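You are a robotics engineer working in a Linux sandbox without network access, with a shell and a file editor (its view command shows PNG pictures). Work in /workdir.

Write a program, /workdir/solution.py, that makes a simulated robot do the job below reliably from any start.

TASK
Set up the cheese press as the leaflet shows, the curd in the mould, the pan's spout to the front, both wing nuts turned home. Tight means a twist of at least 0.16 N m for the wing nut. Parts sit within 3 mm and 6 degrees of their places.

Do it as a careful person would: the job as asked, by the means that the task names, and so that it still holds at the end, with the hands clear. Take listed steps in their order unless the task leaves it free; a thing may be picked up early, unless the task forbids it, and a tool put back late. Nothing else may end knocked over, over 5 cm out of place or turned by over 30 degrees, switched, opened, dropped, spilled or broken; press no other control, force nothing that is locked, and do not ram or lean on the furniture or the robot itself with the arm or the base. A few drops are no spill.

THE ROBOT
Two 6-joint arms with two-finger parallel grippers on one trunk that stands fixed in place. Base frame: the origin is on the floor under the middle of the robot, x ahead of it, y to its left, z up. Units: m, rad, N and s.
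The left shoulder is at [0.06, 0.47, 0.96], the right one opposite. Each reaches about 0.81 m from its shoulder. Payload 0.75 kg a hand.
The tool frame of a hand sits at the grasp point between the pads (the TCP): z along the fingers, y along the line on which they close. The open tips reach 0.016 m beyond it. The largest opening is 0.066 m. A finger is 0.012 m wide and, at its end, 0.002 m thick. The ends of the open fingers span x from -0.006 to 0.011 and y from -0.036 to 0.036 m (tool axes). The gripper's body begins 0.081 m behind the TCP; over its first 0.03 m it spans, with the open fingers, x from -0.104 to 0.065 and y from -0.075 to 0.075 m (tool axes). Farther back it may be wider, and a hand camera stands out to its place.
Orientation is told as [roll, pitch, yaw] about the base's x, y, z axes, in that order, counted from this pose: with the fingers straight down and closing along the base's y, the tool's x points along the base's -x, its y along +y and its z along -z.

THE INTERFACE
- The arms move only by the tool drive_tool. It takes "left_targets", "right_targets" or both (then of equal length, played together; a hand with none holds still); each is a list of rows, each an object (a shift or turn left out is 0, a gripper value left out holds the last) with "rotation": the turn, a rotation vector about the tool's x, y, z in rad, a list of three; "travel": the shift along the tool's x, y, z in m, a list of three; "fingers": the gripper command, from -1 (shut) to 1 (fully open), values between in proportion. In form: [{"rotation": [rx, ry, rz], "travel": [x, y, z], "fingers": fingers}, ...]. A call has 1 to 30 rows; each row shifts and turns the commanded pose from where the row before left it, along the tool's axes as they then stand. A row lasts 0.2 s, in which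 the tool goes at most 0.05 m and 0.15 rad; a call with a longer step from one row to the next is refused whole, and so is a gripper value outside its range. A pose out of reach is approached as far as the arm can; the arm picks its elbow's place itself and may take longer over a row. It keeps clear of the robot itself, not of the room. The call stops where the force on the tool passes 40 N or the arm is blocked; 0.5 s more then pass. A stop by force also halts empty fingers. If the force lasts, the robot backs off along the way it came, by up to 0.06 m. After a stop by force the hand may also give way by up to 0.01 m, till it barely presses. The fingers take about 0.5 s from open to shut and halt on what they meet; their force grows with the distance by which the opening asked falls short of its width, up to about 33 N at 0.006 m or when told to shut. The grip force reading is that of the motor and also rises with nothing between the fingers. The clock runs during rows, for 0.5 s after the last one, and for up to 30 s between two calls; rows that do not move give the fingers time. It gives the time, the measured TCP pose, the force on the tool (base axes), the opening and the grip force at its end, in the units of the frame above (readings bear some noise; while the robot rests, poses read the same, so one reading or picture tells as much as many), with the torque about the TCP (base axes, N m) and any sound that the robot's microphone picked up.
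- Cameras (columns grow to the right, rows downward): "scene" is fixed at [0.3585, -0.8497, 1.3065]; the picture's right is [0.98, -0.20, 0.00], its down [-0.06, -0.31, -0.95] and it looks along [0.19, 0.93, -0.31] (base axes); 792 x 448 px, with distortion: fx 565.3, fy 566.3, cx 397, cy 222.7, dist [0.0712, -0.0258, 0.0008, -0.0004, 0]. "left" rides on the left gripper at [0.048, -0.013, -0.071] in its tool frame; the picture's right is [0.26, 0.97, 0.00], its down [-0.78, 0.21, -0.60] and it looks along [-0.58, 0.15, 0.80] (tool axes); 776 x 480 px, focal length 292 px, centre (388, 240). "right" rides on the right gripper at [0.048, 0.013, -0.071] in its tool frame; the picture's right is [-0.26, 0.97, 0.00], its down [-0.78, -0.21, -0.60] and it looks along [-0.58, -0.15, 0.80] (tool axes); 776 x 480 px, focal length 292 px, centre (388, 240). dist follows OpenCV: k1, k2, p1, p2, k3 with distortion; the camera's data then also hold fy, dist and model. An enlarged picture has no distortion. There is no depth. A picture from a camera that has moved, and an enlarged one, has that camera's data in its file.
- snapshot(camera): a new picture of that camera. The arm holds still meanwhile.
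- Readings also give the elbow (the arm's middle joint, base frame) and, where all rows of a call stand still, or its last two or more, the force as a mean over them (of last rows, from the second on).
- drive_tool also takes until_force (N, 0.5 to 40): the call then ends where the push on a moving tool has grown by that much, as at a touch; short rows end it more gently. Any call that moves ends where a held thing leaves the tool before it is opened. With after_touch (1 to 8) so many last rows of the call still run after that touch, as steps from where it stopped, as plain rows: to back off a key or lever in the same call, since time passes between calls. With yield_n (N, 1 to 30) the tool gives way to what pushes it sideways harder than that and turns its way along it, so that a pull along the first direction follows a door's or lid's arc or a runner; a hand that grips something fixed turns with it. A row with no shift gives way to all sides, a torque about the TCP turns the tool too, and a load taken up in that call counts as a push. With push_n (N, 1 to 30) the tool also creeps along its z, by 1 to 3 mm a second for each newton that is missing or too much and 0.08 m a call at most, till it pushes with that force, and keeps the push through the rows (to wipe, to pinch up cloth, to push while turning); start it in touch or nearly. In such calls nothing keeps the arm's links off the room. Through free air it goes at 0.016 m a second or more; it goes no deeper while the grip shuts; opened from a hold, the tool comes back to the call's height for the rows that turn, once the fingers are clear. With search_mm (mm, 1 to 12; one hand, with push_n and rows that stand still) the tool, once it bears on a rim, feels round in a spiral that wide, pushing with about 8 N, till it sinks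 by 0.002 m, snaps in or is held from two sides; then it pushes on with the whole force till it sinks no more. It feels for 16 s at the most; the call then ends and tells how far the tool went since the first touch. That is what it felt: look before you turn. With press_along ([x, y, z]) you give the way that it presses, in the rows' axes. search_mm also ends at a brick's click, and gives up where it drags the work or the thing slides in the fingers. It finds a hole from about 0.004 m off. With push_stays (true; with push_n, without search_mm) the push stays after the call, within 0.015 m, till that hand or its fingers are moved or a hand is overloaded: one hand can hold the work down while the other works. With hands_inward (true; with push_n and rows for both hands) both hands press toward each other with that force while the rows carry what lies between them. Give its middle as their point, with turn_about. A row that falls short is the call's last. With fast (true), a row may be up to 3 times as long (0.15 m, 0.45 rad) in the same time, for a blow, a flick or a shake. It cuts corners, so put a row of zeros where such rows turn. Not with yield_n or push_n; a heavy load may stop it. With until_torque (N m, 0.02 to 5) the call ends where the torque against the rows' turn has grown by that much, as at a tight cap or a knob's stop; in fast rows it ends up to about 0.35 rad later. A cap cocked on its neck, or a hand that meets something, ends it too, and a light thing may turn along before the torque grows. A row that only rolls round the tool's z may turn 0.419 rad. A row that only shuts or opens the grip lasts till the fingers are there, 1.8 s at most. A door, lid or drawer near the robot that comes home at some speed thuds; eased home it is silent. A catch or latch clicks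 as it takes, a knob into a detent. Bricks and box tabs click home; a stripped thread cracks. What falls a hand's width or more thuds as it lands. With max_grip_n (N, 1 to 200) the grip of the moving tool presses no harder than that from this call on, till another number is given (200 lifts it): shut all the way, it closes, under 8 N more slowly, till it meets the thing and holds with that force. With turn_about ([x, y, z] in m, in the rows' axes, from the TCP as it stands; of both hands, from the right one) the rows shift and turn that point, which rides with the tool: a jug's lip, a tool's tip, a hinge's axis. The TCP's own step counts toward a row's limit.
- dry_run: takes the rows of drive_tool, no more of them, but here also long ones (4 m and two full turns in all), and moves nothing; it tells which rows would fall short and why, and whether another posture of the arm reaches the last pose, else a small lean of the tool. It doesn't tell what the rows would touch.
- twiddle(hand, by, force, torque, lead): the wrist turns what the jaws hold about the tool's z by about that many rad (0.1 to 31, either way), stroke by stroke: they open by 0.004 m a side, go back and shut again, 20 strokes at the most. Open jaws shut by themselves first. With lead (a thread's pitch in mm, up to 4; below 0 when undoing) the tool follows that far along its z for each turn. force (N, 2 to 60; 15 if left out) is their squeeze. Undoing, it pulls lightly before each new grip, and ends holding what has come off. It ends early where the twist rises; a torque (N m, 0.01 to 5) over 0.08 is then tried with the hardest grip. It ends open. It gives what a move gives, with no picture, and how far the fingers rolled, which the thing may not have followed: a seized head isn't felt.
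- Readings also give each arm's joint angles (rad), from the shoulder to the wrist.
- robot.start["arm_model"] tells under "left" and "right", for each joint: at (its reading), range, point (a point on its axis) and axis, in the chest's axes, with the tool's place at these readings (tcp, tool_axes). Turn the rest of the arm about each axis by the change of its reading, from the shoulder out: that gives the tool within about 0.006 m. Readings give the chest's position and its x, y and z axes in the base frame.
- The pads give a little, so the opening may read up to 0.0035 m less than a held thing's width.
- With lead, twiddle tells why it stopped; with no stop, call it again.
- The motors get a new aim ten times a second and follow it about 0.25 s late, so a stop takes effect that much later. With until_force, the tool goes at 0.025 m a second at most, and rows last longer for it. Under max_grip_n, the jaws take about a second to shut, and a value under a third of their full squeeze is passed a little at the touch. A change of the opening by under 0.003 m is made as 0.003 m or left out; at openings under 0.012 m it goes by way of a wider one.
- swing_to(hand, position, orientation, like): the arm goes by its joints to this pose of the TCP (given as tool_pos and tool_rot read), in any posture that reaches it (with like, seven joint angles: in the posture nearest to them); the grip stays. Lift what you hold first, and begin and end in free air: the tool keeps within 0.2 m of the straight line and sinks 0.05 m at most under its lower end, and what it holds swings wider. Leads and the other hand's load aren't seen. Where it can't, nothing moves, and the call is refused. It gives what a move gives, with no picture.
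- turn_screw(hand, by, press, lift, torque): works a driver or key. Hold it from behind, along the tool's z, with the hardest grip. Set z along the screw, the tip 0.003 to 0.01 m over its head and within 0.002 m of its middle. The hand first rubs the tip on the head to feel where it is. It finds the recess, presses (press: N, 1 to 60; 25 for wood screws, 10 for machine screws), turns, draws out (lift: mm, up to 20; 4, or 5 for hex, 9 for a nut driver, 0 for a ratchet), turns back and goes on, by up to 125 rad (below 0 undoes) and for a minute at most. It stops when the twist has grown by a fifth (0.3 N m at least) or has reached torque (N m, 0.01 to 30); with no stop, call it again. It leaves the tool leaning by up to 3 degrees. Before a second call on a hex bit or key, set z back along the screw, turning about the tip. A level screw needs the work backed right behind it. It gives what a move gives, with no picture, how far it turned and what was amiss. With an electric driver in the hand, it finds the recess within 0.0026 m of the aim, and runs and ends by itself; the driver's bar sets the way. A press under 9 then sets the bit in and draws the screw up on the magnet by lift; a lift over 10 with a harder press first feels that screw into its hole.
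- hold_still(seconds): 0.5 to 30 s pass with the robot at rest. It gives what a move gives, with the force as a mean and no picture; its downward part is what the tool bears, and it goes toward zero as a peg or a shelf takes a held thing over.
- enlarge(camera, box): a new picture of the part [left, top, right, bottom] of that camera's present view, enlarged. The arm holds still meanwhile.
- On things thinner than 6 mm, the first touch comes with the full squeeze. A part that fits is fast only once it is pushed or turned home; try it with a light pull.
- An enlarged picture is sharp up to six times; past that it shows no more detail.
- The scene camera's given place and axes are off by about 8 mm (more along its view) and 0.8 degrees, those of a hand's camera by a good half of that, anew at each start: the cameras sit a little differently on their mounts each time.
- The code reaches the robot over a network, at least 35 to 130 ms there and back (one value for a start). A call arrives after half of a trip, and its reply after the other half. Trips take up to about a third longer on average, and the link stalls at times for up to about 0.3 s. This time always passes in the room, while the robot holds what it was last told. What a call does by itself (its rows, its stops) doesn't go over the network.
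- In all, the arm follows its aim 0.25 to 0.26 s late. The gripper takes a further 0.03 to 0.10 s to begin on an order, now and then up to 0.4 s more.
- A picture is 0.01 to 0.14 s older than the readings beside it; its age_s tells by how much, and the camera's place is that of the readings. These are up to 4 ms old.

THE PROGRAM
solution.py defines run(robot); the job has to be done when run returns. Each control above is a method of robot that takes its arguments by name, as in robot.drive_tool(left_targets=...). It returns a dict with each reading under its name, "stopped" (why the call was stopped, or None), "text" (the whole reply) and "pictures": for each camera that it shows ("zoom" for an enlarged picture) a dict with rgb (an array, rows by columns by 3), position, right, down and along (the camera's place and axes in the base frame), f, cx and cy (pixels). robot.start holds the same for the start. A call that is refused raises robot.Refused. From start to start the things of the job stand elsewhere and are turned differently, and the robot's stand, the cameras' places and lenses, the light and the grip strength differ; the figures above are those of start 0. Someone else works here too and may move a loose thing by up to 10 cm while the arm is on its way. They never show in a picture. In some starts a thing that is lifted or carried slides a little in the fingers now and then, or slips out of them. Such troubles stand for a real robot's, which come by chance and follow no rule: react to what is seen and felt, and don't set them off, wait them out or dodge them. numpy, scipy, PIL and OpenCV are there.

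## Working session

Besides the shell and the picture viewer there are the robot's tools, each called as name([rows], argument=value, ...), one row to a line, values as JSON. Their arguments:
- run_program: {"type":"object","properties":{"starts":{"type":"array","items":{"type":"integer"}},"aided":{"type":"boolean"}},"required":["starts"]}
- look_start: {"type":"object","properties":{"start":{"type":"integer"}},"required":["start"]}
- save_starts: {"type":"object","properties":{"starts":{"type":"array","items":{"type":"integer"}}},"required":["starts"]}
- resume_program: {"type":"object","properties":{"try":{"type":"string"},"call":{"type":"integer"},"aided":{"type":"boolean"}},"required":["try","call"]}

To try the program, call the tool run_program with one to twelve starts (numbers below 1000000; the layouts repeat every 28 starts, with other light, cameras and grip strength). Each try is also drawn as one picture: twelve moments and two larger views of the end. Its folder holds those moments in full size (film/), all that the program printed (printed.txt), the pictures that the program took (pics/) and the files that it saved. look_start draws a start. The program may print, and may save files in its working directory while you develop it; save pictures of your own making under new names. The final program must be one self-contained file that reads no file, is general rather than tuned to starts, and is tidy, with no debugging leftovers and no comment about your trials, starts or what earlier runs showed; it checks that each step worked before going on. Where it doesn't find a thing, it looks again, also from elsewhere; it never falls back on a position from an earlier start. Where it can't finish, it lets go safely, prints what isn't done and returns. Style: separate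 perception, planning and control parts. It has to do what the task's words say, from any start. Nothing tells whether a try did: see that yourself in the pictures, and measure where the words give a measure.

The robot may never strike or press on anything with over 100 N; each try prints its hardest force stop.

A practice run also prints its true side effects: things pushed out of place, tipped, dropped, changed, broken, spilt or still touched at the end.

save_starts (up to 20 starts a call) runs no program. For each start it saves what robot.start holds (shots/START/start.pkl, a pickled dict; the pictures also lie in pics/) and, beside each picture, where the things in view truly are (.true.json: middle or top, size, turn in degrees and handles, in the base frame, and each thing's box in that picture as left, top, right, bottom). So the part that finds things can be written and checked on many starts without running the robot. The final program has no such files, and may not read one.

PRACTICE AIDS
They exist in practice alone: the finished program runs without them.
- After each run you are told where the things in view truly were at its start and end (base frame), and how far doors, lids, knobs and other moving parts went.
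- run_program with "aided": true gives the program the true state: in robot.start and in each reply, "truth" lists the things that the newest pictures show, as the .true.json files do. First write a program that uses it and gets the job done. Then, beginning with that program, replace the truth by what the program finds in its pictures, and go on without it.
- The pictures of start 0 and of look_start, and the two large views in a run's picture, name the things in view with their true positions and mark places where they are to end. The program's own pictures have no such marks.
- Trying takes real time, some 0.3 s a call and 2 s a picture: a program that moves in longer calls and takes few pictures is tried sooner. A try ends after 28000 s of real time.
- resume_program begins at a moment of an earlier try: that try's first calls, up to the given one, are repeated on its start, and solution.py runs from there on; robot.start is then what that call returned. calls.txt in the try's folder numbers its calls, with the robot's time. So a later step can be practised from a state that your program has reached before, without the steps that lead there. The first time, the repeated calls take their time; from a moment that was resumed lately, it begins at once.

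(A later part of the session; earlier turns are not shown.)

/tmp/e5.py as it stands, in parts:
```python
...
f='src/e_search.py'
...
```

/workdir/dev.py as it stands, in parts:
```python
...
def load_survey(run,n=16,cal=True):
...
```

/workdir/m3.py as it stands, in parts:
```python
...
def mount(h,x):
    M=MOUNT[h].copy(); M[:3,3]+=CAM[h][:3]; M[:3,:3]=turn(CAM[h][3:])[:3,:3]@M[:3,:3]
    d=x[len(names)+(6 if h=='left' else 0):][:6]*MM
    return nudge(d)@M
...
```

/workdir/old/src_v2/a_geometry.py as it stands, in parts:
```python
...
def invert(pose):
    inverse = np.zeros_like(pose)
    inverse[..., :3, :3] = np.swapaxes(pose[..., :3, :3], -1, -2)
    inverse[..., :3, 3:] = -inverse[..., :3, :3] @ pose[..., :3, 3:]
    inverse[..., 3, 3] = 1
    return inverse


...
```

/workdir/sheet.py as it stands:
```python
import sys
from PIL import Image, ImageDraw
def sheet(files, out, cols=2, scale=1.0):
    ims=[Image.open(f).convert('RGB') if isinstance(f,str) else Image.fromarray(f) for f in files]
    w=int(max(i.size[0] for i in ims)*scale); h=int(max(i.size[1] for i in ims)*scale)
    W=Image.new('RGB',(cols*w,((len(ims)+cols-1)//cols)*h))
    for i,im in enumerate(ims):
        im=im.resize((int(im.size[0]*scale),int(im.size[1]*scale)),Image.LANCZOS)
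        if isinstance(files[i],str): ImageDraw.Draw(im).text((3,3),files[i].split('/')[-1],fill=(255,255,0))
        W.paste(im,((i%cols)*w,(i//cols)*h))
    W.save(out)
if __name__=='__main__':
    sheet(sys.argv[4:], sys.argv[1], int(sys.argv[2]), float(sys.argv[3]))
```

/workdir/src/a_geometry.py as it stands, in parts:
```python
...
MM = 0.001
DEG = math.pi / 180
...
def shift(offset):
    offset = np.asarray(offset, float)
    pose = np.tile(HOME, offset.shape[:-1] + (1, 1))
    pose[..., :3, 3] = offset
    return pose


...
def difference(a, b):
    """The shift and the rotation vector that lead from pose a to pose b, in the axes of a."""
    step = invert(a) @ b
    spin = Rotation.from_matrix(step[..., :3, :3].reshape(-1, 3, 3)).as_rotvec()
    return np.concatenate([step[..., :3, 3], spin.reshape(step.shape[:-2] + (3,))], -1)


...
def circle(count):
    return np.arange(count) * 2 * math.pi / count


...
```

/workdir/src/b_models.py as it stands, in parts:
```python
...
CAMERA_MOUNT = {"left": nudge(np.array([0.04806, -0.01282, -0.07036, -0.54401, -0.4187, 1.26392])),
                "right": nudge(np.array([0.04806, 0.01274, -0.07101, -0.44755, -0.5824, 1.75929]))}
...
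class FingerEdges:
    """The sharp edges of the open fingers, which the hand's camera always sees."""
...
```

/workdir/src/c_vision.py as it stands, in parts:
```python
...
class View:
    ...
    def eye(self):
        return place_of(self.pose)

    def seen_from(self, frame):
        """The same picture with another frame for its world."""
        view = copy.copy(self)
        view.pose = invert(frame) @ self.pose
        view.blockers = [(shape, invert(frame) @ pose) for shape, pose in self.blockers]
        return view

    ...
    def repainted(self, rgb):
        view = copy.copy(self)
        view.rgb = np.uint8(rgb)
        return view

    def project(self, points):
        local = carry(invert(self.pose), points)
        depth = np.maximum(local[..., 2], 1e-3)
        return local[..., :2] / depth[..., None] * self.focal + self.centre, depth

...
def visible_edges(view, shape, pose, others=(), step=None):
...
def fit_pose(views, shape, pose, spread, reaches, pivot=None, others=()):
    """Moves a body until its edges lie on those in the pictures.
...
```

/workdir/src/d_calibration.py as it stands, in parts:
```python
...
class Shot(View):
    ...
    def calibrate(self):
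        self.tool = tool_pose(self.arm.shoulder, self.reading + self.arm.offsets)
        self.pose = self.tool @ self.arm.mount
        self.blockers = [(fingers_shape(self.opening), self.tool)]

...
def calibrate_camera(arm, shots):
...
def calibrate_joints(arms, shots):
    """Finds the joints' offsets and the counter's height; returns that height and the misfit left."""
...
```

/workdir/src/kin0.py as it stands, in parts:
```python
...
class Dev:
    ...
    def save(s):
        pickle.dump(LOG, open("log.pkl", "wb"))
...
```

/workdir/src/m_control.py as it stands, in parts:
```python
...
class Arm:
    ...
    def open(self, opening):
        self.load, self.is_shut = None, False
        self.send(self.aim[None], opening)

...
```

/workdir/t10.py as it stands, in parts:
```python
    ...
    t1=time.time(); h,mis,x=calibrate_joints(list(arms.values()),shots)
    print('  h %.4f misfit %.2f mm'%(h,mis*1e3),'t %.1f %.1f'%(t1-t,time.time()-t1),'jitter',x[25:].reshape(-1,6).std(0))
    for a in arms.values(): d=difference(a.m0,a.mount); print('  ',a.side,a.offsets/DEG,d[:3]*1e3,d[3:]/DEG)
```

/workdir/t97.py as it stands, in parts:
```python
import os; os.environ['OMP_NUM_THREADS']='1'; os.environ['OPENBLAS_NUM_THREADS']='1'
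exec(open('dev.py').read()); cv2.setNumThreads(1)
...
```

```bash
cd /workdir; cat src/d_calibration.py; cat src/c_vision.py
```

```text
# ---- Calibration: the cameras against the fingers, the joints against the counter's speckles ----

class Shot(View):
    """A picture of a hand camera, with the joint readings at which it was taken."""

    def __init__(self, picture, arm):
        super().__init__(picture, None)
        told = shift(picture["position"])
        axes = np.stack([picture["right"], picture["down"], picture["along"]], 1)
        told[:3, :3] = Rotation.from_matrix(axes).as_matrix()
        self.arm, self.opening = arm, arm.opening
        self.reading = joint_angles(arm.shoulder, told @ invert(CAMERA_MOUNT[arm.side]))
        self.calibrate()

    def calibrate(self):
        self.tool = tool_pose(self.arm.shoulder, self.reading + self.arm.offsets)
        self.pose = self.tool @ self.arm.mount
        self.blockers = [(fingers_shape(self.opening), self.tool)]

    def free_of_fingers(self):
        mask = np.full(self.rgb.shape[:2], 255, np.uint8)
        for solid in fingers_shape(self.opening).solids:
            outline = self.project(carry(self.tool, solid.corners))[0].clip(-9000, 9000)
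            cv2.fillConvexPoly(mask, cv2.convexHull(outline.astype(np.int32)), 0)
        return cv2.erode(mask, np.ones((7, 7), np.uint8))


def calibrate_camera(arm, shots):
    views = [shot.seen_from(shot.tool) for shot in shots]
    for view in views:
        view.blockers = []
    spread = np.r_[[4 * MM] * 3, [0.6 * DEG] * 3]
    fits = [fit_pose(views, FingerEdges(shots[0].opening), shift(guess * MM), spread,
                     np.array([6, 3, 1.5, 1, 0.5, 0.5]) * MM, pivot=arm.mount)
            for guess in np.r_[[[0, 0, 0]], 5 * np.eye(3), -5 * np.eye(3), np.outer([10, -10], arm.mount[:3, 2])]]
    fingers, support = max(fits, key=lambda fit: fit[1])
    arm.mount = invert(fingers) @ arm.mount
    return support


class Chart:
    """A level patch of the workplace as a picture from straight above."""

    def __init__(self, low, high, cell):
        self.low, self.cell = np.array(low, float), cell
        rows, columns = np.ceil((np.array(high) - low) / cell).astype(int)
        self.spots = self.spot(np.stack(np.meshgrid(np.arange(columns), np.arange(rows)), -1))

    def spot(self, pixels):
        return self.low + np.asarray(pixels)[..., ::-1] * self.cell

    def pixel(self, spots):
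        return ((np.asarray(spots)[..., :2] - self.low) / self.cell)[..., ::-1]

    def lookup(self, shot, height):
        """The shot's pixel for each spot on a level, and how steeply it is seen there (0: not at all)."""
        points = np.dstack([self.spots, np.full(self.spots.shape[:2], height)])
        pixels = shot.project(points)[0].astype(np.float32)
        seen = cv2.remap(shot.free_of_fingers(), pixels, None, cv2.INTER_NEAREST) > 0
        return pixels, np.float32(seen * (shot.eye[2] - height) / norm(points - shot.eye, axis=-1))


WORKPLACE = ([0.2, -0.85], [0.9, 0.85])
USUAL_COUNTER_HEIGHT = 0.91


def speckles(shot, charts):
    """The places and the looks of the most marked spots that a shot shows on the counter."""
    sift, found = cv2.SIFT_create(contrastThreshold=0.012), []
    for chart in charts:
        pixels, steepness = chart.lookup(shot, USUAL_COUNTER_HEIGHT)
        grey = cv2.remap(cv2.cvtColor(shot.rgb, cv2.COLOR_RGB2GRAY), pixels, None, cv2.INTER_LINEAR)
        mask = cv2.erode(np.uint8(steepness > 0.6), np.ones((11, 11), np.uint8))
        unique = {point.pt: point for point in (sift.detect(grey, mask) if mask.any() else ()) if point.size < 8}
        if unique:
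            points, looks = sift.compute(grey, [cv2.KeyPoint(*point.pt, point.size, 0, point.response) for point in unique.values()])
            found += [(point.response, chart.spot(point.pt), look) for point, look in zip(points, looks)]
    found = sorted(found, key=lambda speckle: -speckle[0])[:1800]
    return np.array([spot for _, spot, _ in found]), np.array([look for _, _, look in found])


def common_speckles(first, second):
    """The same spots of the counter in two charts, which may lie some centimetres apart."""
    (spots_a, looks_a), (spots_b, looks_b) = first, second
    if min(len(spots_a), len(spots_b)) < 20:
        return None
    near = np.uint8(cdist(spots_a, spots_b) < 0.09)
    matches = cv2.BFMatcher().knnMatch(looks_a, looks_b, 2, near)
    pairs = np.array([(m[0].queryIdx, m[0].trainIdx) for m in matches
                      if len(m) == 2 and m[0].distance < 0.75 * m[1].distance])
    if len(pairs) < 20:
        return None
    a, b = spots_a[pairs[:, 0]], spots_b[pairs[:, 1]]
    agree = cv2.findHomography(a, b, cv2.RANSAC, 1.2 * MM)[1].ravel() > 0
    keep = np.flatnonzero(agree)[::1 + agree.sum() // 50]
    return (a[keep], b[keep]) if agree.sum() >= 15 else None


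def calibrate_joints(arms, shots):
    """Finds the joints' offsets and the counter's height; returns that height and the misfit left."""
    (near, right), (far, left) = WORKPLACE
    charts = [Chart([near, a], [far, b], 1.2 * MM) for a, b in itertools.pairwise(np.linspace(right, left, 6))]
    features = [speckles(shot, charts) for shot in shots]
    owners, rays = [], []
    for i, j in itertools.combinations(range(len(shots)), 2):
        common = common_speckles(features[i], features[j])
        if common is not None:
            owners += [(i, j)] * len(common[0])
            rays.append([carry(invert(shots[k].pose), np.insert(spots, 2, USUAL_COUNTER_HEIGHT, axis=1))
                         for k, spots in zip((i, j), common)])
    if len(owners) < 200:
        raise Trouble("the counter shows too little pattern to calibrate the arms")
    owners, rays = np.array(owners).T, np.concatenate(rays, axis=1)
    arm_of = [arms.index(shot.arm) for shot in shots]
    shoulders, mounts = np.array([arm.shoulder for arm in arms]), np.array([arm.mount for arm in arms])
    readings = np.array([shot.reading for shot in shots])
    jitter = np.r_[[0.1 * MM] * 3, [0.5e-3] * 3]
    spread = np.r_[0.03, np.tile(np.r_[0.02, 0.02, 0.02, 0.06, 0.03, 0.06, [0.15 * MM] * 3, [1.5e-3] * 3], len(arms)),
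                   np.tile(jitter, len(shots))]

    def unpack(x):
        x = x * spread
        per_arm, per_shot = x[1:1 + 12 * len(arms)].reshape(-1, 12), x[1 + 12 * len(arms):].reshape(-1, 6)
        return USUAL_COUNTER_HEIGHT + x[0], per_arm[:, :6], mounts @ nudge(per_arm[:, 6:]), nudge(per_shot)

    def gaps(x):
        height, offsets, cameras, shakes = unpack(x)
        poses = (tool_pose(shoulders[arm_of], readings + offsets[arm_of]) @ cameras[arm_of] @ shakes)[owners]
        ways = np.einsum("...ij,...j->...i", poses[..., :3, :3], rays)
        spots = poses[..., :2, 3] + ways[..., :2] * (height - poses[..., 2:3, 3]) / ways[..., 2:]
        return spots[0] - spots[1]

    x = np.zeros(len(spread))
    for tolerance in np.array([40, 10, 4, 2, 1, 0.6, 0.6, 0.6]) * MM:
        gap = gaps(x)
        weight = np.repeat(1 / (1 + (gap ** 2).sum(1) / tolerance ** 2) / tolerance, 2)
        slope = np.stack([(gaps(x + step) - gap).ravel() * 1e3 for step in 1e-3 * np.eye(len(x))], 1) * weight[:, None]
        x -= np.linalg.solve(slope.T @ slope + np.eye(len(x)), slope.T @ (gap.ravel() * weight) + x)
    height, offsets, cameras, _ = unpack(x)
    for arm, offset, camera in zip(arms, offsets, cameras):
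        arm.offsets, arm.mount = offset, camera
    for shot in shots:
        shot.calibrate()
    return height, np.median(norm(gaps(x), axis=1))


# ======================================================================================
# PERCEPTION
# ======================================================================================

class View:
    """A picture and the pose of the camera that took it."""

    def __init__(self, picture, pose):
        self.rgb = np.ascontiguousarray(picture["rgb"], np.uint8)
        self.focal, self.centre = picture["f"], np.array([picture["cx"], picture["cy"]]) - PIXEL_CENTRE
        self.size = np.array(self.rgb.shape[1::-1])
        self.pose = pose
        self.blockers = []

    @property
    def eye(self):
        return place_of(self.pose)

    def seen_from(self, frame):
        """The same picture with another frame for its world."""
        view = copy.copy(self)
        view.pose = invert(frame) @ self.pose
        view.blockers = [(shape, invert(frame) @ pose) for shape, pose in self.blockers]
        return view

    def behind(self, *bodies):
        view = copy.copy(self)
        view.blockers = [*self.blockers, *bodies]
        return view

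    def repainted(self, rgb):
        view = copy.copy(self)
        view.rgb = np.uint8(rgb)
        return view

    def project(self, points):
        local = carry(invert(self.pose), points)
        depth = np.maximum(local[..., 2], 1e-3)
        return local[..., :2] / depth[..., None] * self.focal + self.centre, depth

    def rays(self, pixels):
        flat = (pixels - self.centre) / self.focal
        return np.concatenate([flat, np.ones_like(flat[..., :1])], -1) @ self.pose[:3, :3].T

    def frames(self, pixels, margin=2):
        return ((pixels >= margin) & (pixels < self.size - 1 - margin)).all(-1)

    def shows(self, points, bodies=()):
        """Which points lie in the picture with neither the fingers nor a body in front."""
        pixels, depth = self.project(points)
        shown = self.frames(pixels) & (depth > NEAREST_SHOWN)
        for shape, pose in itertools.chain(self.blockers, bodies):
            if shown.any():
                eye = carry(invert(pose), self.eye)
                rays = (points[shown] - self.eye) @ pose[:3, :3]
                shown[shown] = shape.entry(eye, rays) > 1 - 0.6 * MM / norm(rays, axis=1)
        return shown

    @functools.lru_cache(16)
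    def blurred(self, level):
        return cv2.GaussianBlur(np.uint16(self.rgb) * 256, (0, 0), 0.7 * 2 ** (level / 2))

    def colours(self, pixels, blur=1.0):
        """The colours at a table of pixels."""
        picture = self.blurred(max(0, round(2 * math.log2(blur))))
        return np.float32(cv2.remap(picture, np.float32(pixels), None, cv2.INTER_LINEAR, borderMode=cv2.BORDER_REPLICATE)) / 256


def blank_view(pose):
    """What a hand camera would frame from a pose."""
    return View({"rgb": np.zeros((*PICTURE_SIZE[::-1], 3), np.uint8), "f": FOCAL_LENGTH,
                 "cx": PICTURE_SIZE[0] / 2, "cy": PICTURE_SIZE[1] / 2}, pose)


TONES = np.float32([[0.2, 0.3, 0.1], [1.5, -1.5, 0], [0, 1.2, -1.2]]).T
PIXEL_CENTRE, NEAREST_SHOWN = 0.5, 0.04


def coil_pitch(view, pose):
    """The step from coil to coil of a spring in a picture, and the pixels to a millimetre there."""
    ends, depth = view.project(carry(pose, np.outer([0, SPRING.shape.high[2]], Z)))
    return (ends[1] - ends[0]) / 8, view.focal / depth.mean() * MM


def shows_coils(view, pose):
    pitch, scale = coil_pitch(view, pose)
    return max(8, 2.8 * scale) < norm(pitch) < 100


def coil_outline(view, pose):
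    """A copy of a view in which the stripes of a spring's coils make up a solid cylinder."""
    pitch, scale = coil_pitch(view, pose)
    blur = max(0.7, 0.15 * scale)
    grey = np.log(cv2.GaussianBlur(np.float32(view.rgb).mean(2), (0, 0), blur) + 20)
    stripes = np.float32(abs(np.dstack(np.gradient(grey)[::-1]) @ unit(pitch)) * blur)
    for operation, length in ((cv2.MORPH_CLOSE, 0.6), (cv2.MORPH_OPEN, 1.25)):
        half = np.int32(np.rint(length * pitch))
        line = cv2.line(np.zeros(2 * abs(half[::-1]) + 1, np.uint8), abs(half) - half, abs(half) + half, 1)
        stripes = cv2.morphologyEx(stripes, operation, line)
    return view.repainted(np.dstack([255 * stripes ** 2 / (stripes ** 2 + 0.01)] * 3))


def coil_rhythm(view, pose):
    """The share of the shading along a spring's near side that repeats from coil to coil."""
    eye = carry(invert(pose), view.eye)
    z, bearing = np.meshgrid(np.arange(6, 33, 0.25) * MM, np.arange(-50, 51, 10) * DEG + math.atan2(eye[1], eye[0]))
    radius = SPRING.shape.high[0]
    points = carry(pose, np.stack([radius * np.cos(bearing), radius * np.sin(bearing), z], -1))
    shown = view.shows(points.reshape(-1, 3)).reshape(*z.shape, 1)
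    shades = np.log(view.colours(view.project(points)[0]) + 20)
    shades = (shades - shades.mean(1, keepdims=True)) * shown
    waves = np.exp(2j * math.pi * np.outer([1, 2], z[0]) / COIL_PITCH)
    return (2 * abs(waves @ shades) ** 2 / shown.sum(1, keepdims=True).clip(30)).sum() / (shades ** 2 + 0.05 ** 2).sum()


# ---- Fitting a shape's edges to pictures ----------------------------------------------

@dataclass
class EdgeTrace:
    """Contrast across the expected edges of a body, sampled along their normals."""
    gain: np.ndarray
    stride: np.ndarray
    contrast: np.ndarray
    weight: np.ndarray

    SAMPLES = 9

    def peaks(self):
        """Where contrast peaks (in strides off the expected edge), and how strongly."""
        before, here, after = self.contrast[:, :-2], self.contrast[:, 1:-1], self.contrast[:, 2:]
        peak = (here > before) & (here >= after)
        offset = np.where(peak, 0.5 * (before - after) / np.minimum(before - 2 * here + after, -1e-9), 0)
        return np.arange(1 - self.SAMPLES, self.SAMPLES) + offset, peak * here ** 2 / (here ** 2 + 0.05 ** 2)


def visible_edges(view, shape, pose, others=(), step=None):
    eye = carry(invert(pose), view.eye)
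    step = step or min(shape.radius / 20, max(0.1, norm(eye - shape.centre) - shape.radius) * 12 / view.focal)
    points, directions = shape.edges(eye, step)
    points, directions = carry(pose, points), directions @ pose[:3, :3].T
    shown = view.shows(points, [(shape, pose), *others])
    return points[shown], directions[shown]


def trace_edges(view, points, directions, pivot, reach):
    pixels, depth = view.project(points)
    tangent = view.project(points + 0.1 * MM * directions)[0] - pixels
    weight = np.minimum(1, norm(tangent, axis=1) * depth / (0.1 * MM * view.focal))
    tangent = unit(tangent)
    normal = tangent[:, ::-1] * [1, -1]
    stride = max(0.7, reach * view.focal / np.median(depth) / (EdgeTrace.SAMPLES - 1))
    across = np.arange(-EdgeTrace.SAMPLES - 1, EdgeTrace.SAMPLES + 2) * stride
    table = pixels[:, None] + across[:, None] * normal[:, None]
    colours = np.array([view.colours(table + k * max(1.5, stride) * tangent[:, None], stride) for k in (-1, 0, 1)])
    left, middle, right = colours / np.exp(np.log(colours[1] + 20).mean(1, keepdims=True)) @ TONES
    mean = (left + middle + right) / 3
    contrast = norm(mean[:, 2:] - mean[:, :-2], axis=2) - 0.5 * norm(left - right, axis=2)[:, 1:-1]
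    local = np.c_[normal * view.focal, -(normal * (pixels - view.centre)).sum(1)] / depth[:, None]
    pull = local @ view.pose[:3, :3].T / stride
    gain = np.c_[pull, np.cross(points - place_of(pivot), pull)].reshape(-1, 2, 3) @ pivot[:3, :3]
    return EdgeTrace(gain.reshape(-1, 6), stride * depth / view.focal, np.maximum(contrast, 0), weight)


def trace_body(views, shape, pose, pivot, reach, others=(), step=None):
    traces = []
    for view in views:
        points, directions = visible_edges(view, shape, pose, others, step)
        if len(points) > 5:
            traces.append(vars(trace_edges(view, points, directions, pivot, reach)).values())
    return EdgeTrace(*joined(traces)) if traces else None


def matched_edges(trace, step, tolerance):
    """For each point the offset of the most likely edge, and the trust in it."""
    offsets, strength = trace.peaks()
    likelihood = strength * np.exp(-0.5 * ((offsets - (trace.gain @ step)[:, None]) / tolerance) ** 2)
    best = likelihood.argmax(1)[:, None]
    return np.take_along_axis(offsets, best, 1)[:, 0], np.take_along_axis(likelihood, best, 1)[:, 0] * trace.weight


def best_jump(trace, spread):
    """The one of many trial steps that lays the most edges on contrast."""
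    limit = np.minimum(2.5 * spread, (trace.SAMPLES - 1) / np.maximum(np.percentile(abs(trace.gain), 90, axis=0), 1e-9))
    trials = np.random.default_rng(0).uniform(-1, 1, (1200, 6)) * limit
    trials[:400] *= np.linspace(0, 1, 400)[:, None]
    keep = slice(None, None, 1 + len(trace.gain) // 600)
    worth = np.pad(trace.contrast[keep] / (trace.contrast[keep] + 0.1) * trace.weight[keep, None], ((0, 0), (1, 1)))
    column = np.clip(np.rint(trials @ trace.gain[keep].T) + trace.SAMPLES + 1, 0, worth.shape[1] - 1).astype(int)
    return trials[worth[np.arange(len(worth)), column].sum(1).argmax()]


def fit_pose(views, shape, pose, spread, reaches, pivot=None, others=()):
    """Moves a body until its edges lie on those in the pictures.

    The spread tells how far off the pose may be along and about the axes of the pivot; the reaches how
    far edges are looked for, round by round. Returns the pose and the share of edges that were found.
    """
    pivot = shift(carry(pose, shape.centre)) if pivot is None else pivot
    spread, held = np.maximum(spread, 1e-6), invert(pivot) @ pose
    total, support = np.zeros(6), 0.0
    coiled = [view for view in views if shape is SPRING.shape and shows_coils(view, pose)]
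    views = [*[coil_outline(view, pose) for view in coiled], *views]
    for number, reach in enumerate(reaches):
        moved = pivot @ nudge(total)
        trace = trace_body(views, shape, moved @ held, moved, reach, others)
        if trace is None:
            return pose, 0.0
        step = best_jump(trace, spread) if number == 0 else np.zeros(6)
        for tolerance in (2.5, 2.0, 1.5, 1.2, 1.0):
            offset, trust = matched_edges(trace, step, tolerance)
            weighted = trace.gain.T * trust * min(60 / len(trust), 0.4)
            step = np.linalg.solve(weighted @ trace.gain + np.diag(spread ** -2), weighted @ offset - total / spread ** 2)
        total = difference(pivot, moved @ nudge(step))
        support = matched_edges(trace, step, 1.2)[1].sum() / trace.weight.sum()
    fitted = pivot @ nudge(total) @ held
    if coiled:
        support = 0.7 * support + np.mean([coil_rhythm(view, fitted) for view in coiled])
    return fitted @ turn(Z, -difference(pose, fitted)[5] * shape.is_round), support


def best_shift(views, pose, others):
    """The bar's long edges still fit after it was pushed along its length; this finds where its holes and ends are."""
    shifts, scores = np.arange(-55, 56) * 2 * MM, []
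    for shifted in pose @ shift(np.outer(shifts, X)):
        trace = trace_body(views, BAR.shape, shifted, shifted, 8 * MM, others, 2 * MM)
        across = trace and (trace.gain[:, 0] * trace.stride) ** 2
        scores.append(matched_edges(trace, np.zeros(6), 1.2)[1] @ across / (trace.weight @ across + 10) if trace else 0)
    return pose @ shift(shifts[(scores + 0.15 * (shifts == 0)).argmax()] * X)


def seek_pose(views, shape, pose, spread, reaches, pivot=None, others=()):
    """Like fit_pose; where that finds few edges, it is tried again from guesses round the first."""
    best = fit_pose(views, shape, pose, spread, reaches, pivot, others)
    if best[1] < 0.5 and reaches[0] > 5 * MM:
        pivot = shift(carry(pose, shape.centre)) if pivot is None else pivot
        for step in np.random.default_rng(0).choice([-1.5, 0, 1.5], (8, 6)) * spread:
            guess = pivot @ nudge(step) @ invert(pivot)
            other = fit_pose(views, shape, guess @ pose, spread, reaches, guess @ pivot, others)
            best = other if other[1] > best[1] + 0.04 else best
    if shape is BAR.shape:
        other = fit_pose(views, shape, best_shift(views, best[0], others), spread / 3, reaches[-3:], pivot, others)
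        best = other if other[1] > best[1] + 0.02 else best
    return best
```

```bash
cd /workdir; python3 sheet.py /tmp/s.jpg 3 0.75 runs/035_start52/fit{122,161,174}.jpg runs/035_start42/fit{093,077,079}.jpg runs/035_start42/fit{033,044,030}.jpg
```

```text
(no output)
```

View /tmp/s.jpg

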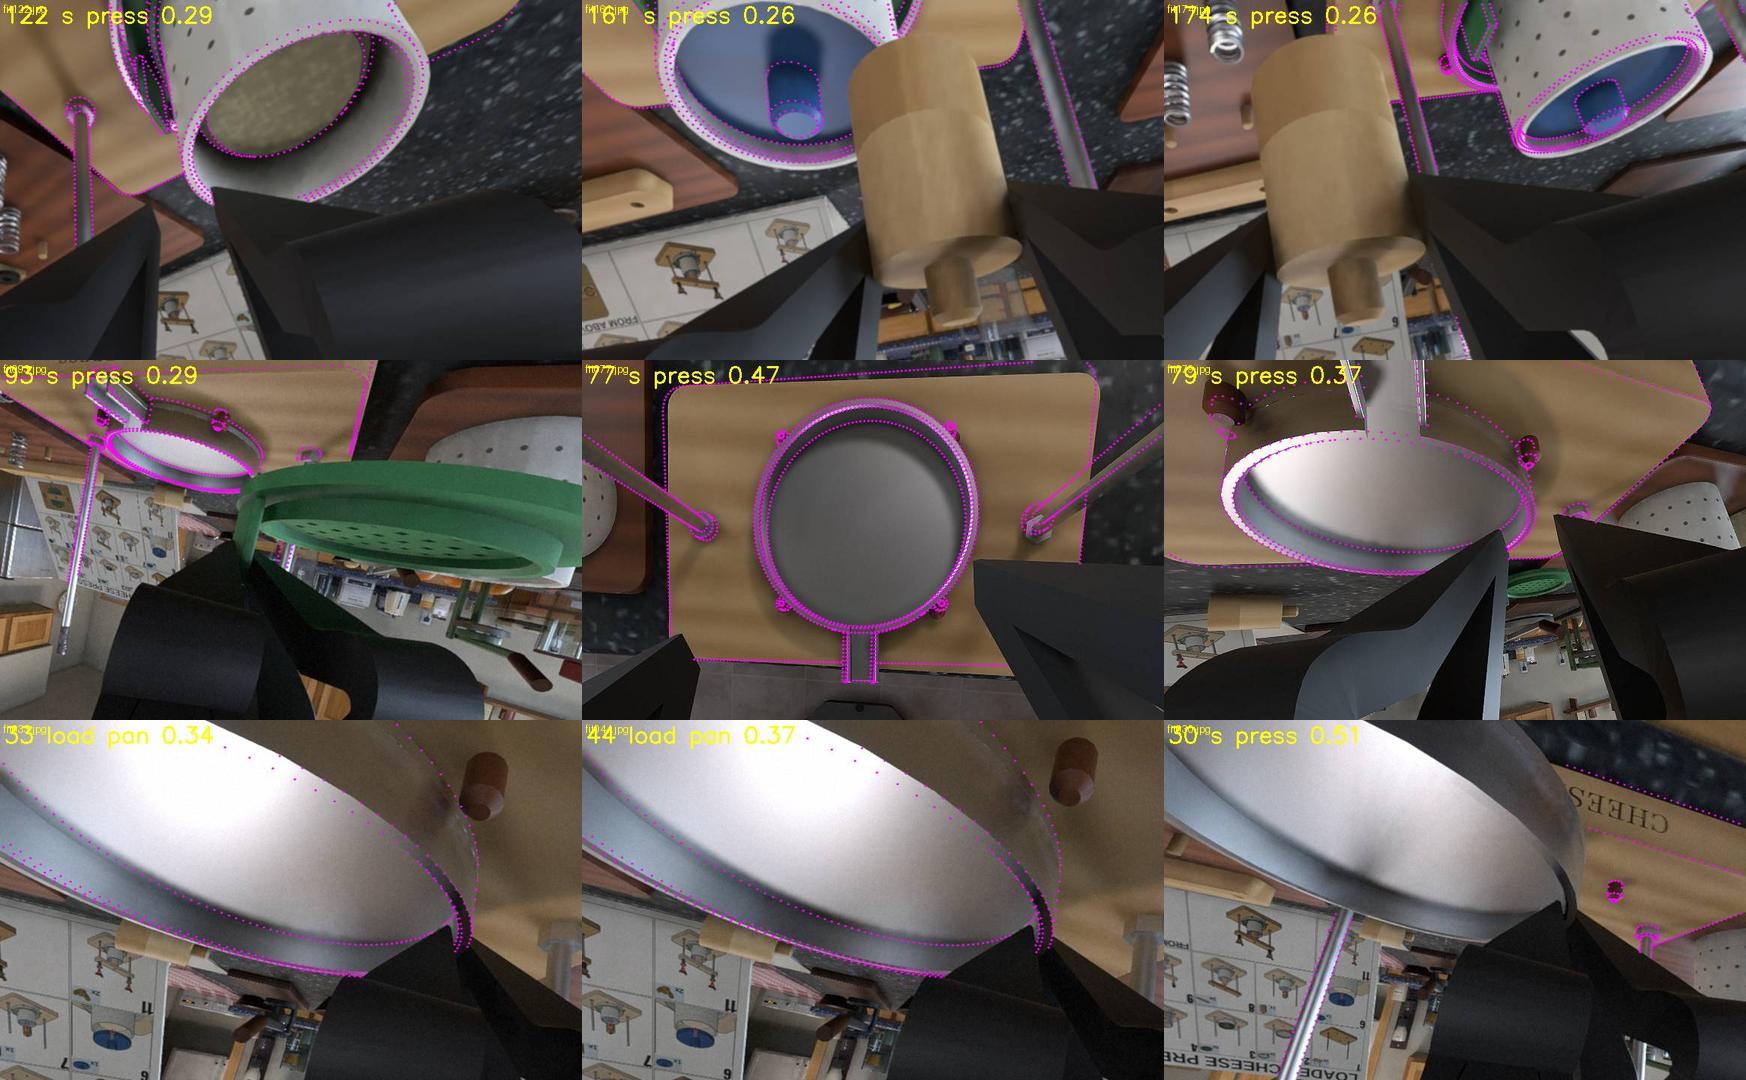

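```bash
cd /workdir; sed -n 96,111p dev.py; cat > t101.py <<'E'
import os; os.environ['OMP_NUM_THREADS']='1'; os.environ['OPENBLAS_NUM_THREADS']='1'
exec(open('dev.py').read()); cv2.setNumThreads(1)
for run in sys.argv[1:]:
    t0=time.time()
    arms,shots,_=load_survey(run,cal=False); arms=list(arms.values())
    sup=[calibrate_camera(a,[s for s in shots if s.arm is a]) for a in arms]
    m0=[a.mount.copy() for a in arms]
    for s in shots: s.calibrate()
    cs=common_speckles; cnt=[]
    def common_speckles(a,b):
        r=cs(a,b); cnt.append(0 if r is None else len(r[0])); return r
    h,mis=calibrate_joints(arms,shots); common_speckles=cs
    M=np.zeros((16,16),int); M[np.triu_indices(16,1)]=cnt; M=M+M.T
    print(run,'h %.4f misfit %.2f'%(h,mis*1e3),'pairs',(M>0).sum()//2,'cross',(M[:8,8:]>0).sum(),'per shot',(M>0).sum(1),'fingers',np.round(sup,2),'%.0fs'%(time.time()-t0))
    for a,m in zip(arms,m0): print('    ',a.side,a.offsets/DEG,'mount',difference(CAMERA_MOUNT[a.side],m)*np.repeat([1e3,1/DEG],3),'then',difference(m,a.mount)*np.repeat([1e3,1/DEG],3),flush=True)
E
(python3 t101.py 035_start{42,37,52,44,47} > /tmp/a.txt 2>&1 &) ; python3 t101.py 035_start{28,30,33,35,41}; sleep 3; cat /tmp/a.txt
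```

```text
KIND={'press base':'base','drip pan':'pan','draining grid':'grid','cheese mould':'mould','wrapped curd':'curd','follower disc':'follower','pusher block':'pusher','pressure bar':'bar','press spring':'spring','spring washer':'washer','wing nut':'nut','press parts board':'board','dairy board':'board'}
def survey_run(s): return ('010' if s<6 else '013' if s<17 else '019')+'_start%d'%s
def all_truth(s):
    T={}
    for c in ('scene','left','right'):
        f=f'/workdir/shots/{s%28}/pics/000_{c}.true.json'
        if os.path.exists(f):
            for t in json.load(open(f))['things']:
                if t['name'] in KIND: T[(t['name'],tuple(t['centre']))]=t
    return list(T.values())
KINDS={k.name:k for k in (BASE,PAN,GRID,MOULD,CURD,FOLLOWER,PUSHER,BAR,SPRING,WASHER,NUT,BOARD)}
SHAPES={n:k.shape for n,k in KINDS.items()}

def load_world(s):
    h,things,fx,bd,fr,sd=pickle.load(open('/workdir/old/w%d.pkl'%s,'rb')); W=World(h); W.things=[Thing(KINDS[n],T) for n,T in things]
    W.fixtures=[(RESTS,fx),(STAKES,fx)]; W.backdrop=bd; W.front=fr; W.side=sd; W.chart=Chart(*WORKPLACE,Survey.CELL); return W
035_start28 h 0.9170 misfit 0.49 pairs 74 cross 28 per shot [12 13  7  7 10 12 11  2 11 10  9  9 10 11 11  3] fingers [0.41 0.71] 15s
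     right [ 0.31  0.64 -0.37  0.85 -0.59  1.19] mount [ 0.19  1.14  8.22  0.39 -1.56  0.71] then [-0.73 -0.36  0.8   0.2   0.02  0.25]
     left [ 0.36 -0.25  0.32  0.58  1.56 -3.12] mount [-0.37  3.73 -9.2  -0.39  0.09 -0.27] then [-0.19  0.25 -0.26 -0.02 -0.04  0.04]
035_start30 h 0.9160 misfit 0.27 pairs 84 cross 32 per shot [12 11  6  8 12 12 14  5 12 13  8 11 12 13 12  7] fingers [0.77 0.73] 15s
     right [ 0.58  0.11 -0.31  0.63 -2.12  2.06] mount [-2.24 -4.1   4.79  0.11  0.3  -0.24] then [ 0.18  0.11  0.03 -0.    0.01 -0.05]
     left [ 0.82 -0.02 -0.09  0.06  1.28  2.12] mount [ 2.59  1.77  2.04  0.04 -0.13 -0.42] then [-0.24 -0.09  0.28 -0.02 -0.09  0.01]
035_start33 h 0.9148 misfit 0.29 pairs 73 cross 30 per shot [12 13  5  7  9 12 11  1 11 12 10  9  9 11 11  3] fingers [0.8  0.71] 14s
     right [ 0.94 -0.04  0.27 -2.79  1.24  1.77] mount [-4.78  3.2   2.83  0.08  0.16 -0.14] then [ 0.06  0.1   0.21  0.04 -0.02 -0.02]
     left [ 0.44 -0.08  0.33 -1.9   1.13 -0.08] mount [ 0.92  4.36 -1.49 -0.29 -0.32  0.01] then [-0.06  0.34 -0.01  0.01 -0.06 -0.02]
035_start35 h 0.9136 misfit 0.35 pairs 74 cross 23 per shot [11 10  6  7 11 11 10  3 12 12  7  7 10 12 12  7] fingers [0.74 0.65] 14s
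     right [-0.34  0.03  0.1   0.54  0.01  1.58] mount [ 2.35  3.7   0.32 -0.45 -0.73 -0.25] then [ 0.11  0.01 -0.12  0.04 -0.05 -0.07]
     left [-1.55  0.16  0.1   4.02 -0.94  1.58] mount [ 1.93  0.65  0.77 -0.23 -0.02 -0.27] then [-0.01 -0.1   0.24  0.   -0.09 -0.07]
035_start41 h 0.9144 misfit 0.37 pairs 70 cross 23 per shot [11 11  7  6  8 12 11  1 10 11  7  8 11 11 11  4] fingers [0.67 0.73] 14s
     right [ 0.18  0.39 -0.57 -0.24 -1.19 -2.94] mount [ 1.43  0.79  3.61 -0.06  0.3  -0.17] then [ 0.02 -0.01  0.09  0.03  0.02  0.01]
     left [-0.49 -0.08  0.47  1.49 -2.28  0.14] mount [-1.9  -0.38  2.48  0.4  -0.01 -0.42] then [-0.18  0.06 -0.05  0.01 -0.05  0.03]
035_start42 h 0.9150 misfit 0.41 pairs 72 cross 24 per shot [10 11  7  9 10 11 11  3 11 11  6  7  9 12 12  4] fingers [0.79 0.65] 15s
     right [-0.95  0.16 -0.38  0.75  0.71 -2.29] mount [-0.83  2.07  4.36 -0.21  0.25 -0.1 ] then [ 0.27 -0.21  0.33 -0.01  0.01 -0.08]
     left [-1.43  0.06 -0.42  1.87 -2.19 -2.84] mount [ -8.96  -0.89 -11.4   -0.2    0.46  -0.15] then [ 0.07  0.13 -0.88  0.02  0.07 -0.  ]
035_start37 h 0.9163 misfit 0.59 pairs 75 cross 23 per shot [11 12  7  7  7 13 12  4 11 11  7 10 11 10 11  6] fingers [0.7  0.71] 13s
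     right [-1.01 -0.27 -0.51  5.38  1.07  0.98] mount [ 5.6  -2.22  8.8   0.09  0.07 -0.16] then [ 0.41  0.01  0.12  0.07 -0.08 -0.2 ]
     left [-0.53  0.26 -0.23  4.44  3.99  1.37] mount [-5.03  2.21  5.43 -0.26 -0.57 -0.06] then [ 0.09  0.14 -0.27 -0.03 -0.07 -0.09]
035_start52 h 0.9153 misfit 0.32 pairs 66 cross 23 per shot [11 11  3  3  7 11  8  1 12 11  7  8 10 12 11  6] fingers [0.65 0.76] 13s
     right [ 1.77 -0.01  0.45 -2.2  -3.04  0.28] mount [-2.27  4.72 -2.51 -0.38 -0.12  0.43] then [-0.09  0.18 -0.05 -0.02 -0.02  0.02]
     left [ 1.82 -0.16  0.15 -2.65  2.1   1.1 ] mount [ 0.1  -1.46 -1.57 -0.07  0.25 -0.3 ] then [-0.39 -0.05  0.26 -0.03 -0.01  0.14]
035_start44 h 0.9168 misfit 0.32 pairs 84 cross 31 per shot [14 14  7  8 11 14 12  7 11 11 11 10 10 12 12  4] fingers [0.77 0.63] 13s
     right [-0.93 -0.1  -0.35  1.94  0.6   0.37] mount [-1.2  -5.87  2.59  0.15 -0.1  -0.19] then [ 0.21  0.28  0.05  0.01 -0.01 -0.08]
     left [-1.15  0.15 -0.58  2.61 -0.43 -1.08] mount [-0.43  3.28 -6.34  0.17  0.34 -0.26] then [-0.17 -0.09  0.23  0.03 -0.04  0.03]
035_start47 h 0.9151 misfit 0.32 pairs 80 cross 32 per shot [13 14  7  7 11 12 14  4 11 10  9 10 11 12 12  3] fingers [0.76 0.64] 13s
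     right [ 0.28 -0.03  0.17  0.95 -2.12 -0.13] mount [-3.14 -1.41 -9.52 -0.1   0.08 -0.04] then [-0.04  0.52 -0.09  0.01  0.01  0.03]
     left [ 0.68 -0.13  0.27 -0.66 -0.33 -3.55] mount [-5.82  0.87  0.79 -0.38 -0.03  0.  ] then [-0.08  0.27  0.03  0.   -0.02  0.02]
```

```bash
cd /workdir; grep -n "class FingerEdges" -B3 -A32 src/*.py | cut -d- -f3- | cut -c1-170; grep -n "def fingers_shape" -B22 -A22 src/b_models.py | cut -c1-170; cat > t102.py <<'E'
exec(open('dev.py').read())
out=[]
for x in sys.argv[1:]:
    run,side=x.split(':')
    arms,shots,_=load_survey(run,cal=False); a=arms[side]; shots=[s for s in shots if s.arm is a]
    views=[s.seen_from(s.tool) for s in shots]
    for v in views: v.blockers=[]
    spread=np.r_[[4*MM]*3,[0.6*DEG]*3]; fe=FingerEdges(shots[0].opening)
    fits=[fit_pose(views,fe,shift(g*MM),spread,np.array([6,3,1.5,1,.5,.5])*MM,pivot=a.mount) for g in np.r_[[[0,0,0]],5*np.eye(3),-5*np.eye(3),np.outer([10,-10],a.mount[:3,2])]]
    for T,s in fits: print(x,'%.2f'%s,difference(a.mount,invert(T)@a.mount)*np.repeat([1e3,1/DEG],3))
    T=max(fits,key=lambda f:f[1])[0]
    im=np.uint8(np.clip(255*(np.median([v.rgb for v in views],0)/255)**.5,0,255)); v=views[0].repainted(im)
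    im=cv2.resize(im,None,fx=2,fy=2,interpolation=cv2.INTER_CUBIC)
    for u in (v.project(visible_edges(v,fe,T)[0])[0]+.5)*2-.5: cv2.circle(im,(int(u[0]*16),int(u[1]*16)),20,(255,0,255),-1,cv2.LINE_AA,4)
    out.append(im[400:])
Image.fromarray(np.concatenate(out)).save('/tmp/s.jpg',quality=90)
E
python3 t102.py 035_start42:left 035_start28:right 035_start37:left
```

```text
    return Shape(*fingers_shape(opening).solids, *HAND_BODY)


src/b_models.py:38:class FingerEdges:
    """The sharp edges of the open fingers, which the hand's camera always sees."""
    centre, radius, is_round = np.array([0, 0, -0.01]), 0.04, False

    def __init__(self, opening):
        self.lines = np.concatenate(both_fingers(FINGER_EDGES, opening)) * MM

    def edges(self, _eye, step):
        return along_lines(self.lines[:, 0], self.lines[:, 1], step)

    @staticmethod
    def entry(_eye, rays):
        return np.full(len(rays), np.inf)


# ---- The parts; each stands on the origin of its frame ----------------------------------

ROD_X, ROD_TOP, BAR_TOP, COIL_PITCH = 0.095, 0.235, 0.1715, 0.00535
WING = [(8, 2.7), (17.9, 8.1), (23, 18.3), (22.5, 21.1), (18.8, 24.2), (15.5, 23.9), (8, 15)]

PLINTH, PLINTH_ROOM = slab(240, 160, 2, 28, 12), Shape(slab(280, 200, -10, 60, 30))
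PLINTH_RIM = along_lines(*PLINTH.ends[(PLINTH.ends[..., 2] < 3 * MM).all(1)].swapaxes(0, 1), 8 * MM)[0] + 5 * MM * Z
RODS = [Lathe([(0, 0), (7.2, 0), (7.2, 6.5), (3.8, 6.5), (3.8, 206), (3, 207), (0, 207)], (x, 0, 28)) for x in (-95, 95)]
PEGS = [Lathe([(0, 0), (3.5, 0), (3.5, 7), (1.5, 9.5), (0, 9.5)], (x, y, 28)) for x in (-45.7, 45.7) for y in (-45.7, 45.7)]
RESTS = Shape(*[box((-18, 18), (y - 8, y + 8), (10, 18)) for y in (-20, -85)])
STAKES = Shape(*[Lathe([(0, 0), (3.5, 0), (3.5, 16), (0, 16)], (0, y, 10)) for y in (50, 110)])
UPRIGHT, ON_ITS_SIDE, UPSIDE_DOWN = turn(X, np.array([0, 90, 180]) * DEG)


@dataclass(eq=False)
class Kind:
    """A kind of thing. Its shape repeats after a turn by the period (0: round), and if reversible, upside down."""
    name: str
8-                "right": nudge(np.array([0.04806, 0.01274, -0.07101, -0.44755, -0.5824, 1.75929]))}
9-FINGER_TIP = np.array([3.9, 0, 16.1]) * MM
10-
11-# A finger's corners as (x, distance out from the jaw, z).
12-FINGER_BLADE = ([(x, out, 16.1) for x in (-1.1, 8.9) for out in (0, 2)]
13-                + [(x, out, -40) for x in (-21.3, 19.6) for out in (5.6, 26.2)])
14-FINGER_ROOT = [(x, out, z) for x, z in ((-21, -38), (19, -38), (-28, -62), (31, -52), (22, -84), (-26, -84))
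15-               for out in (5, 33)]
16-FINGER_EDGES = np.array([[(8.59, 2.05, 16.1), (18.04, 21.88, -30)], [(8.9, 0, 16.1), (17.53, 5.05, -30)],
17-                         [(-1.12, 0, 16.06), (-21.27, 5.52, -40)], [(8.9, 0, 16.1), (-1.12, 0, 16.06)],
18-                         [(2.35, 1.88, -1.25), (7.74, 5.05, -30)], [(2.35, 1.88, -1.25), (-11.16, 5.52, -40)]])
19-HAND_BODY = [box((-30, 28), (-75, 75), (-110, -81)), box((-105, -45), (-23, 23), (-132, -81)),
20-             box((42, 65), (-26, 26), (-100, -72)), box((-45, 30), (-30, 30), (-200, -110))]
21-FOREARM_BODY = Shape(box((-40, 40), (-45, 45), (-40, 330)))
22-HAND_CORNERS = np.concatenate([solid.corners for solid in HAND_BODY])
23-
24-
25-def both_fingers(corners, opening):
26-    return [(np.array(corners) + [0, opening / MM / 2, 0]) * [1, side, 1] for side in (1, -1)]
27-
28-
29-@functools.lru_cache(64)
30:def fingers_shape(opening):
31-    return Shape(*[Hull(corners) for piece in (FINGER_BLADE, FINGER_ROOT) for corners in both_fingers(piece, opening)])
32-
33-
34-def hand_shape(opening):
35-    return Shape(*fingers_shape(opening).solids, *HAND_BODY)
36-
37-
38-class FingerEdges:
39-    """The sharp edges of the open fingers, which the hand's camera always sees."""
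40-    centre, radius, is_round = np.array([0, 0, -0.01]), 0.04, False
41-
42-    def __init__(self, opening):
43-        self.lines = np.concatenate(both_fingers(FINGER_EDGES, opening)) * MM
44-
45-    def edges(self, _eye, step):
46-        return along_lines(self.lines[:, 0], self.lines[:, 1], step)
47-
48-    @staticmethod
49-    def entry(_eye, rays):
50-        return np.full(len(rays), np.inf)
51-
52-
035_start42:left 0.27 [-2.85 -2.2   1.29 -0.08 -0.29 -0.07]
035_start42:left 0.25 [-2.58 -1.6   2.75  0.26 -0.14 -0.44]
035_start42:left 0.65 [ -8.96  -0.89 -11.4   -0.2    0.46  -0.15]
035_start42:left 0.27 [-3.11 -1.78  0.38  0.07 -0.37 -0.25]
035_start42:left 0.27 [-2.87 -2.25  1.22 -0.13 -0.29 -0.06]
035_start42:left 0.25 [-0.35 -2.45  9.29  0.14  0.09 -0.35]
035_start42:left 0.27 [-3.04 -1.87  1.04  0.04 -0.28 -0.29]
035_start42:left 0.46 [-5.32 -2.07 -6.89 -0.24 -0.52  0.52]
035_start42:left 0.25 [-1.66 -2.33  5.4   0.04 -0.01 -0.16]
035_start28:right 0.31 [-1.41  0.93  6.14  0.46 -0.39 -0.2 ]
035_start28:right 0.41 [ 0.19  1.14  8.22  0.39 -1.56  0.71]
035_start28:right 0.41 [ 0.11  1.14  8.2   0.39 -1.5   0.72]
035_start28:right 0.31 [ 0.23  1.99  6.47  0.7  -1.27  0.88]
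035_start28:right 0.29 [ 0.28  0.52  2.23  0.31 -0.04 -0.46]
035_start28:right 0.31 [ 0.69  1.97 -0.43  0.34 -0.54 -0.21]
035_start28:right 0.31 [-1.49  0.72  6.3   0.36 -0.38 -0.3 ]
035_start28:right 0.31 [ 2.17  3.23 -6.1   0.42 -0.46 -0.06]
035_start28:right 0.41 [ 0.22  1.08  8.29  0.36 -1.56  0.72]
035_start37:left 0.33 [-1.95  6.24 -6.72 -0.32 -0.52  0.04]
035_start37:left 0.71 [-5.03  2.23  5.41 -0.24 -0.57 -0.06]
035_start37:left 0.71 [-5.04  2.22  5.42 -0.25 -0.56 -0.06]
035_start37:left 0.37 [-0.61  7.53 -7.96 -0.22 -1.21  0.88]
035_start37:left 0.28 [-0.17 -5.    4.32  0.11 -0.76  0.08]
035_start37:left 0.26 [ 0.15  2.65  2.29 -0.43 -0.27 -0.26]
035_start37:left 0.24 [-0.16 -6.62  5.87  0.1  -0.68 -0.01]
035_start37:left 0.33 [-2.02  6.28 -6.86 -0.33 -0.49  0.03]
035_start37:left 0.71 [-5.03  2.21  5.43 -0.26 -0.57 -0.06]
```

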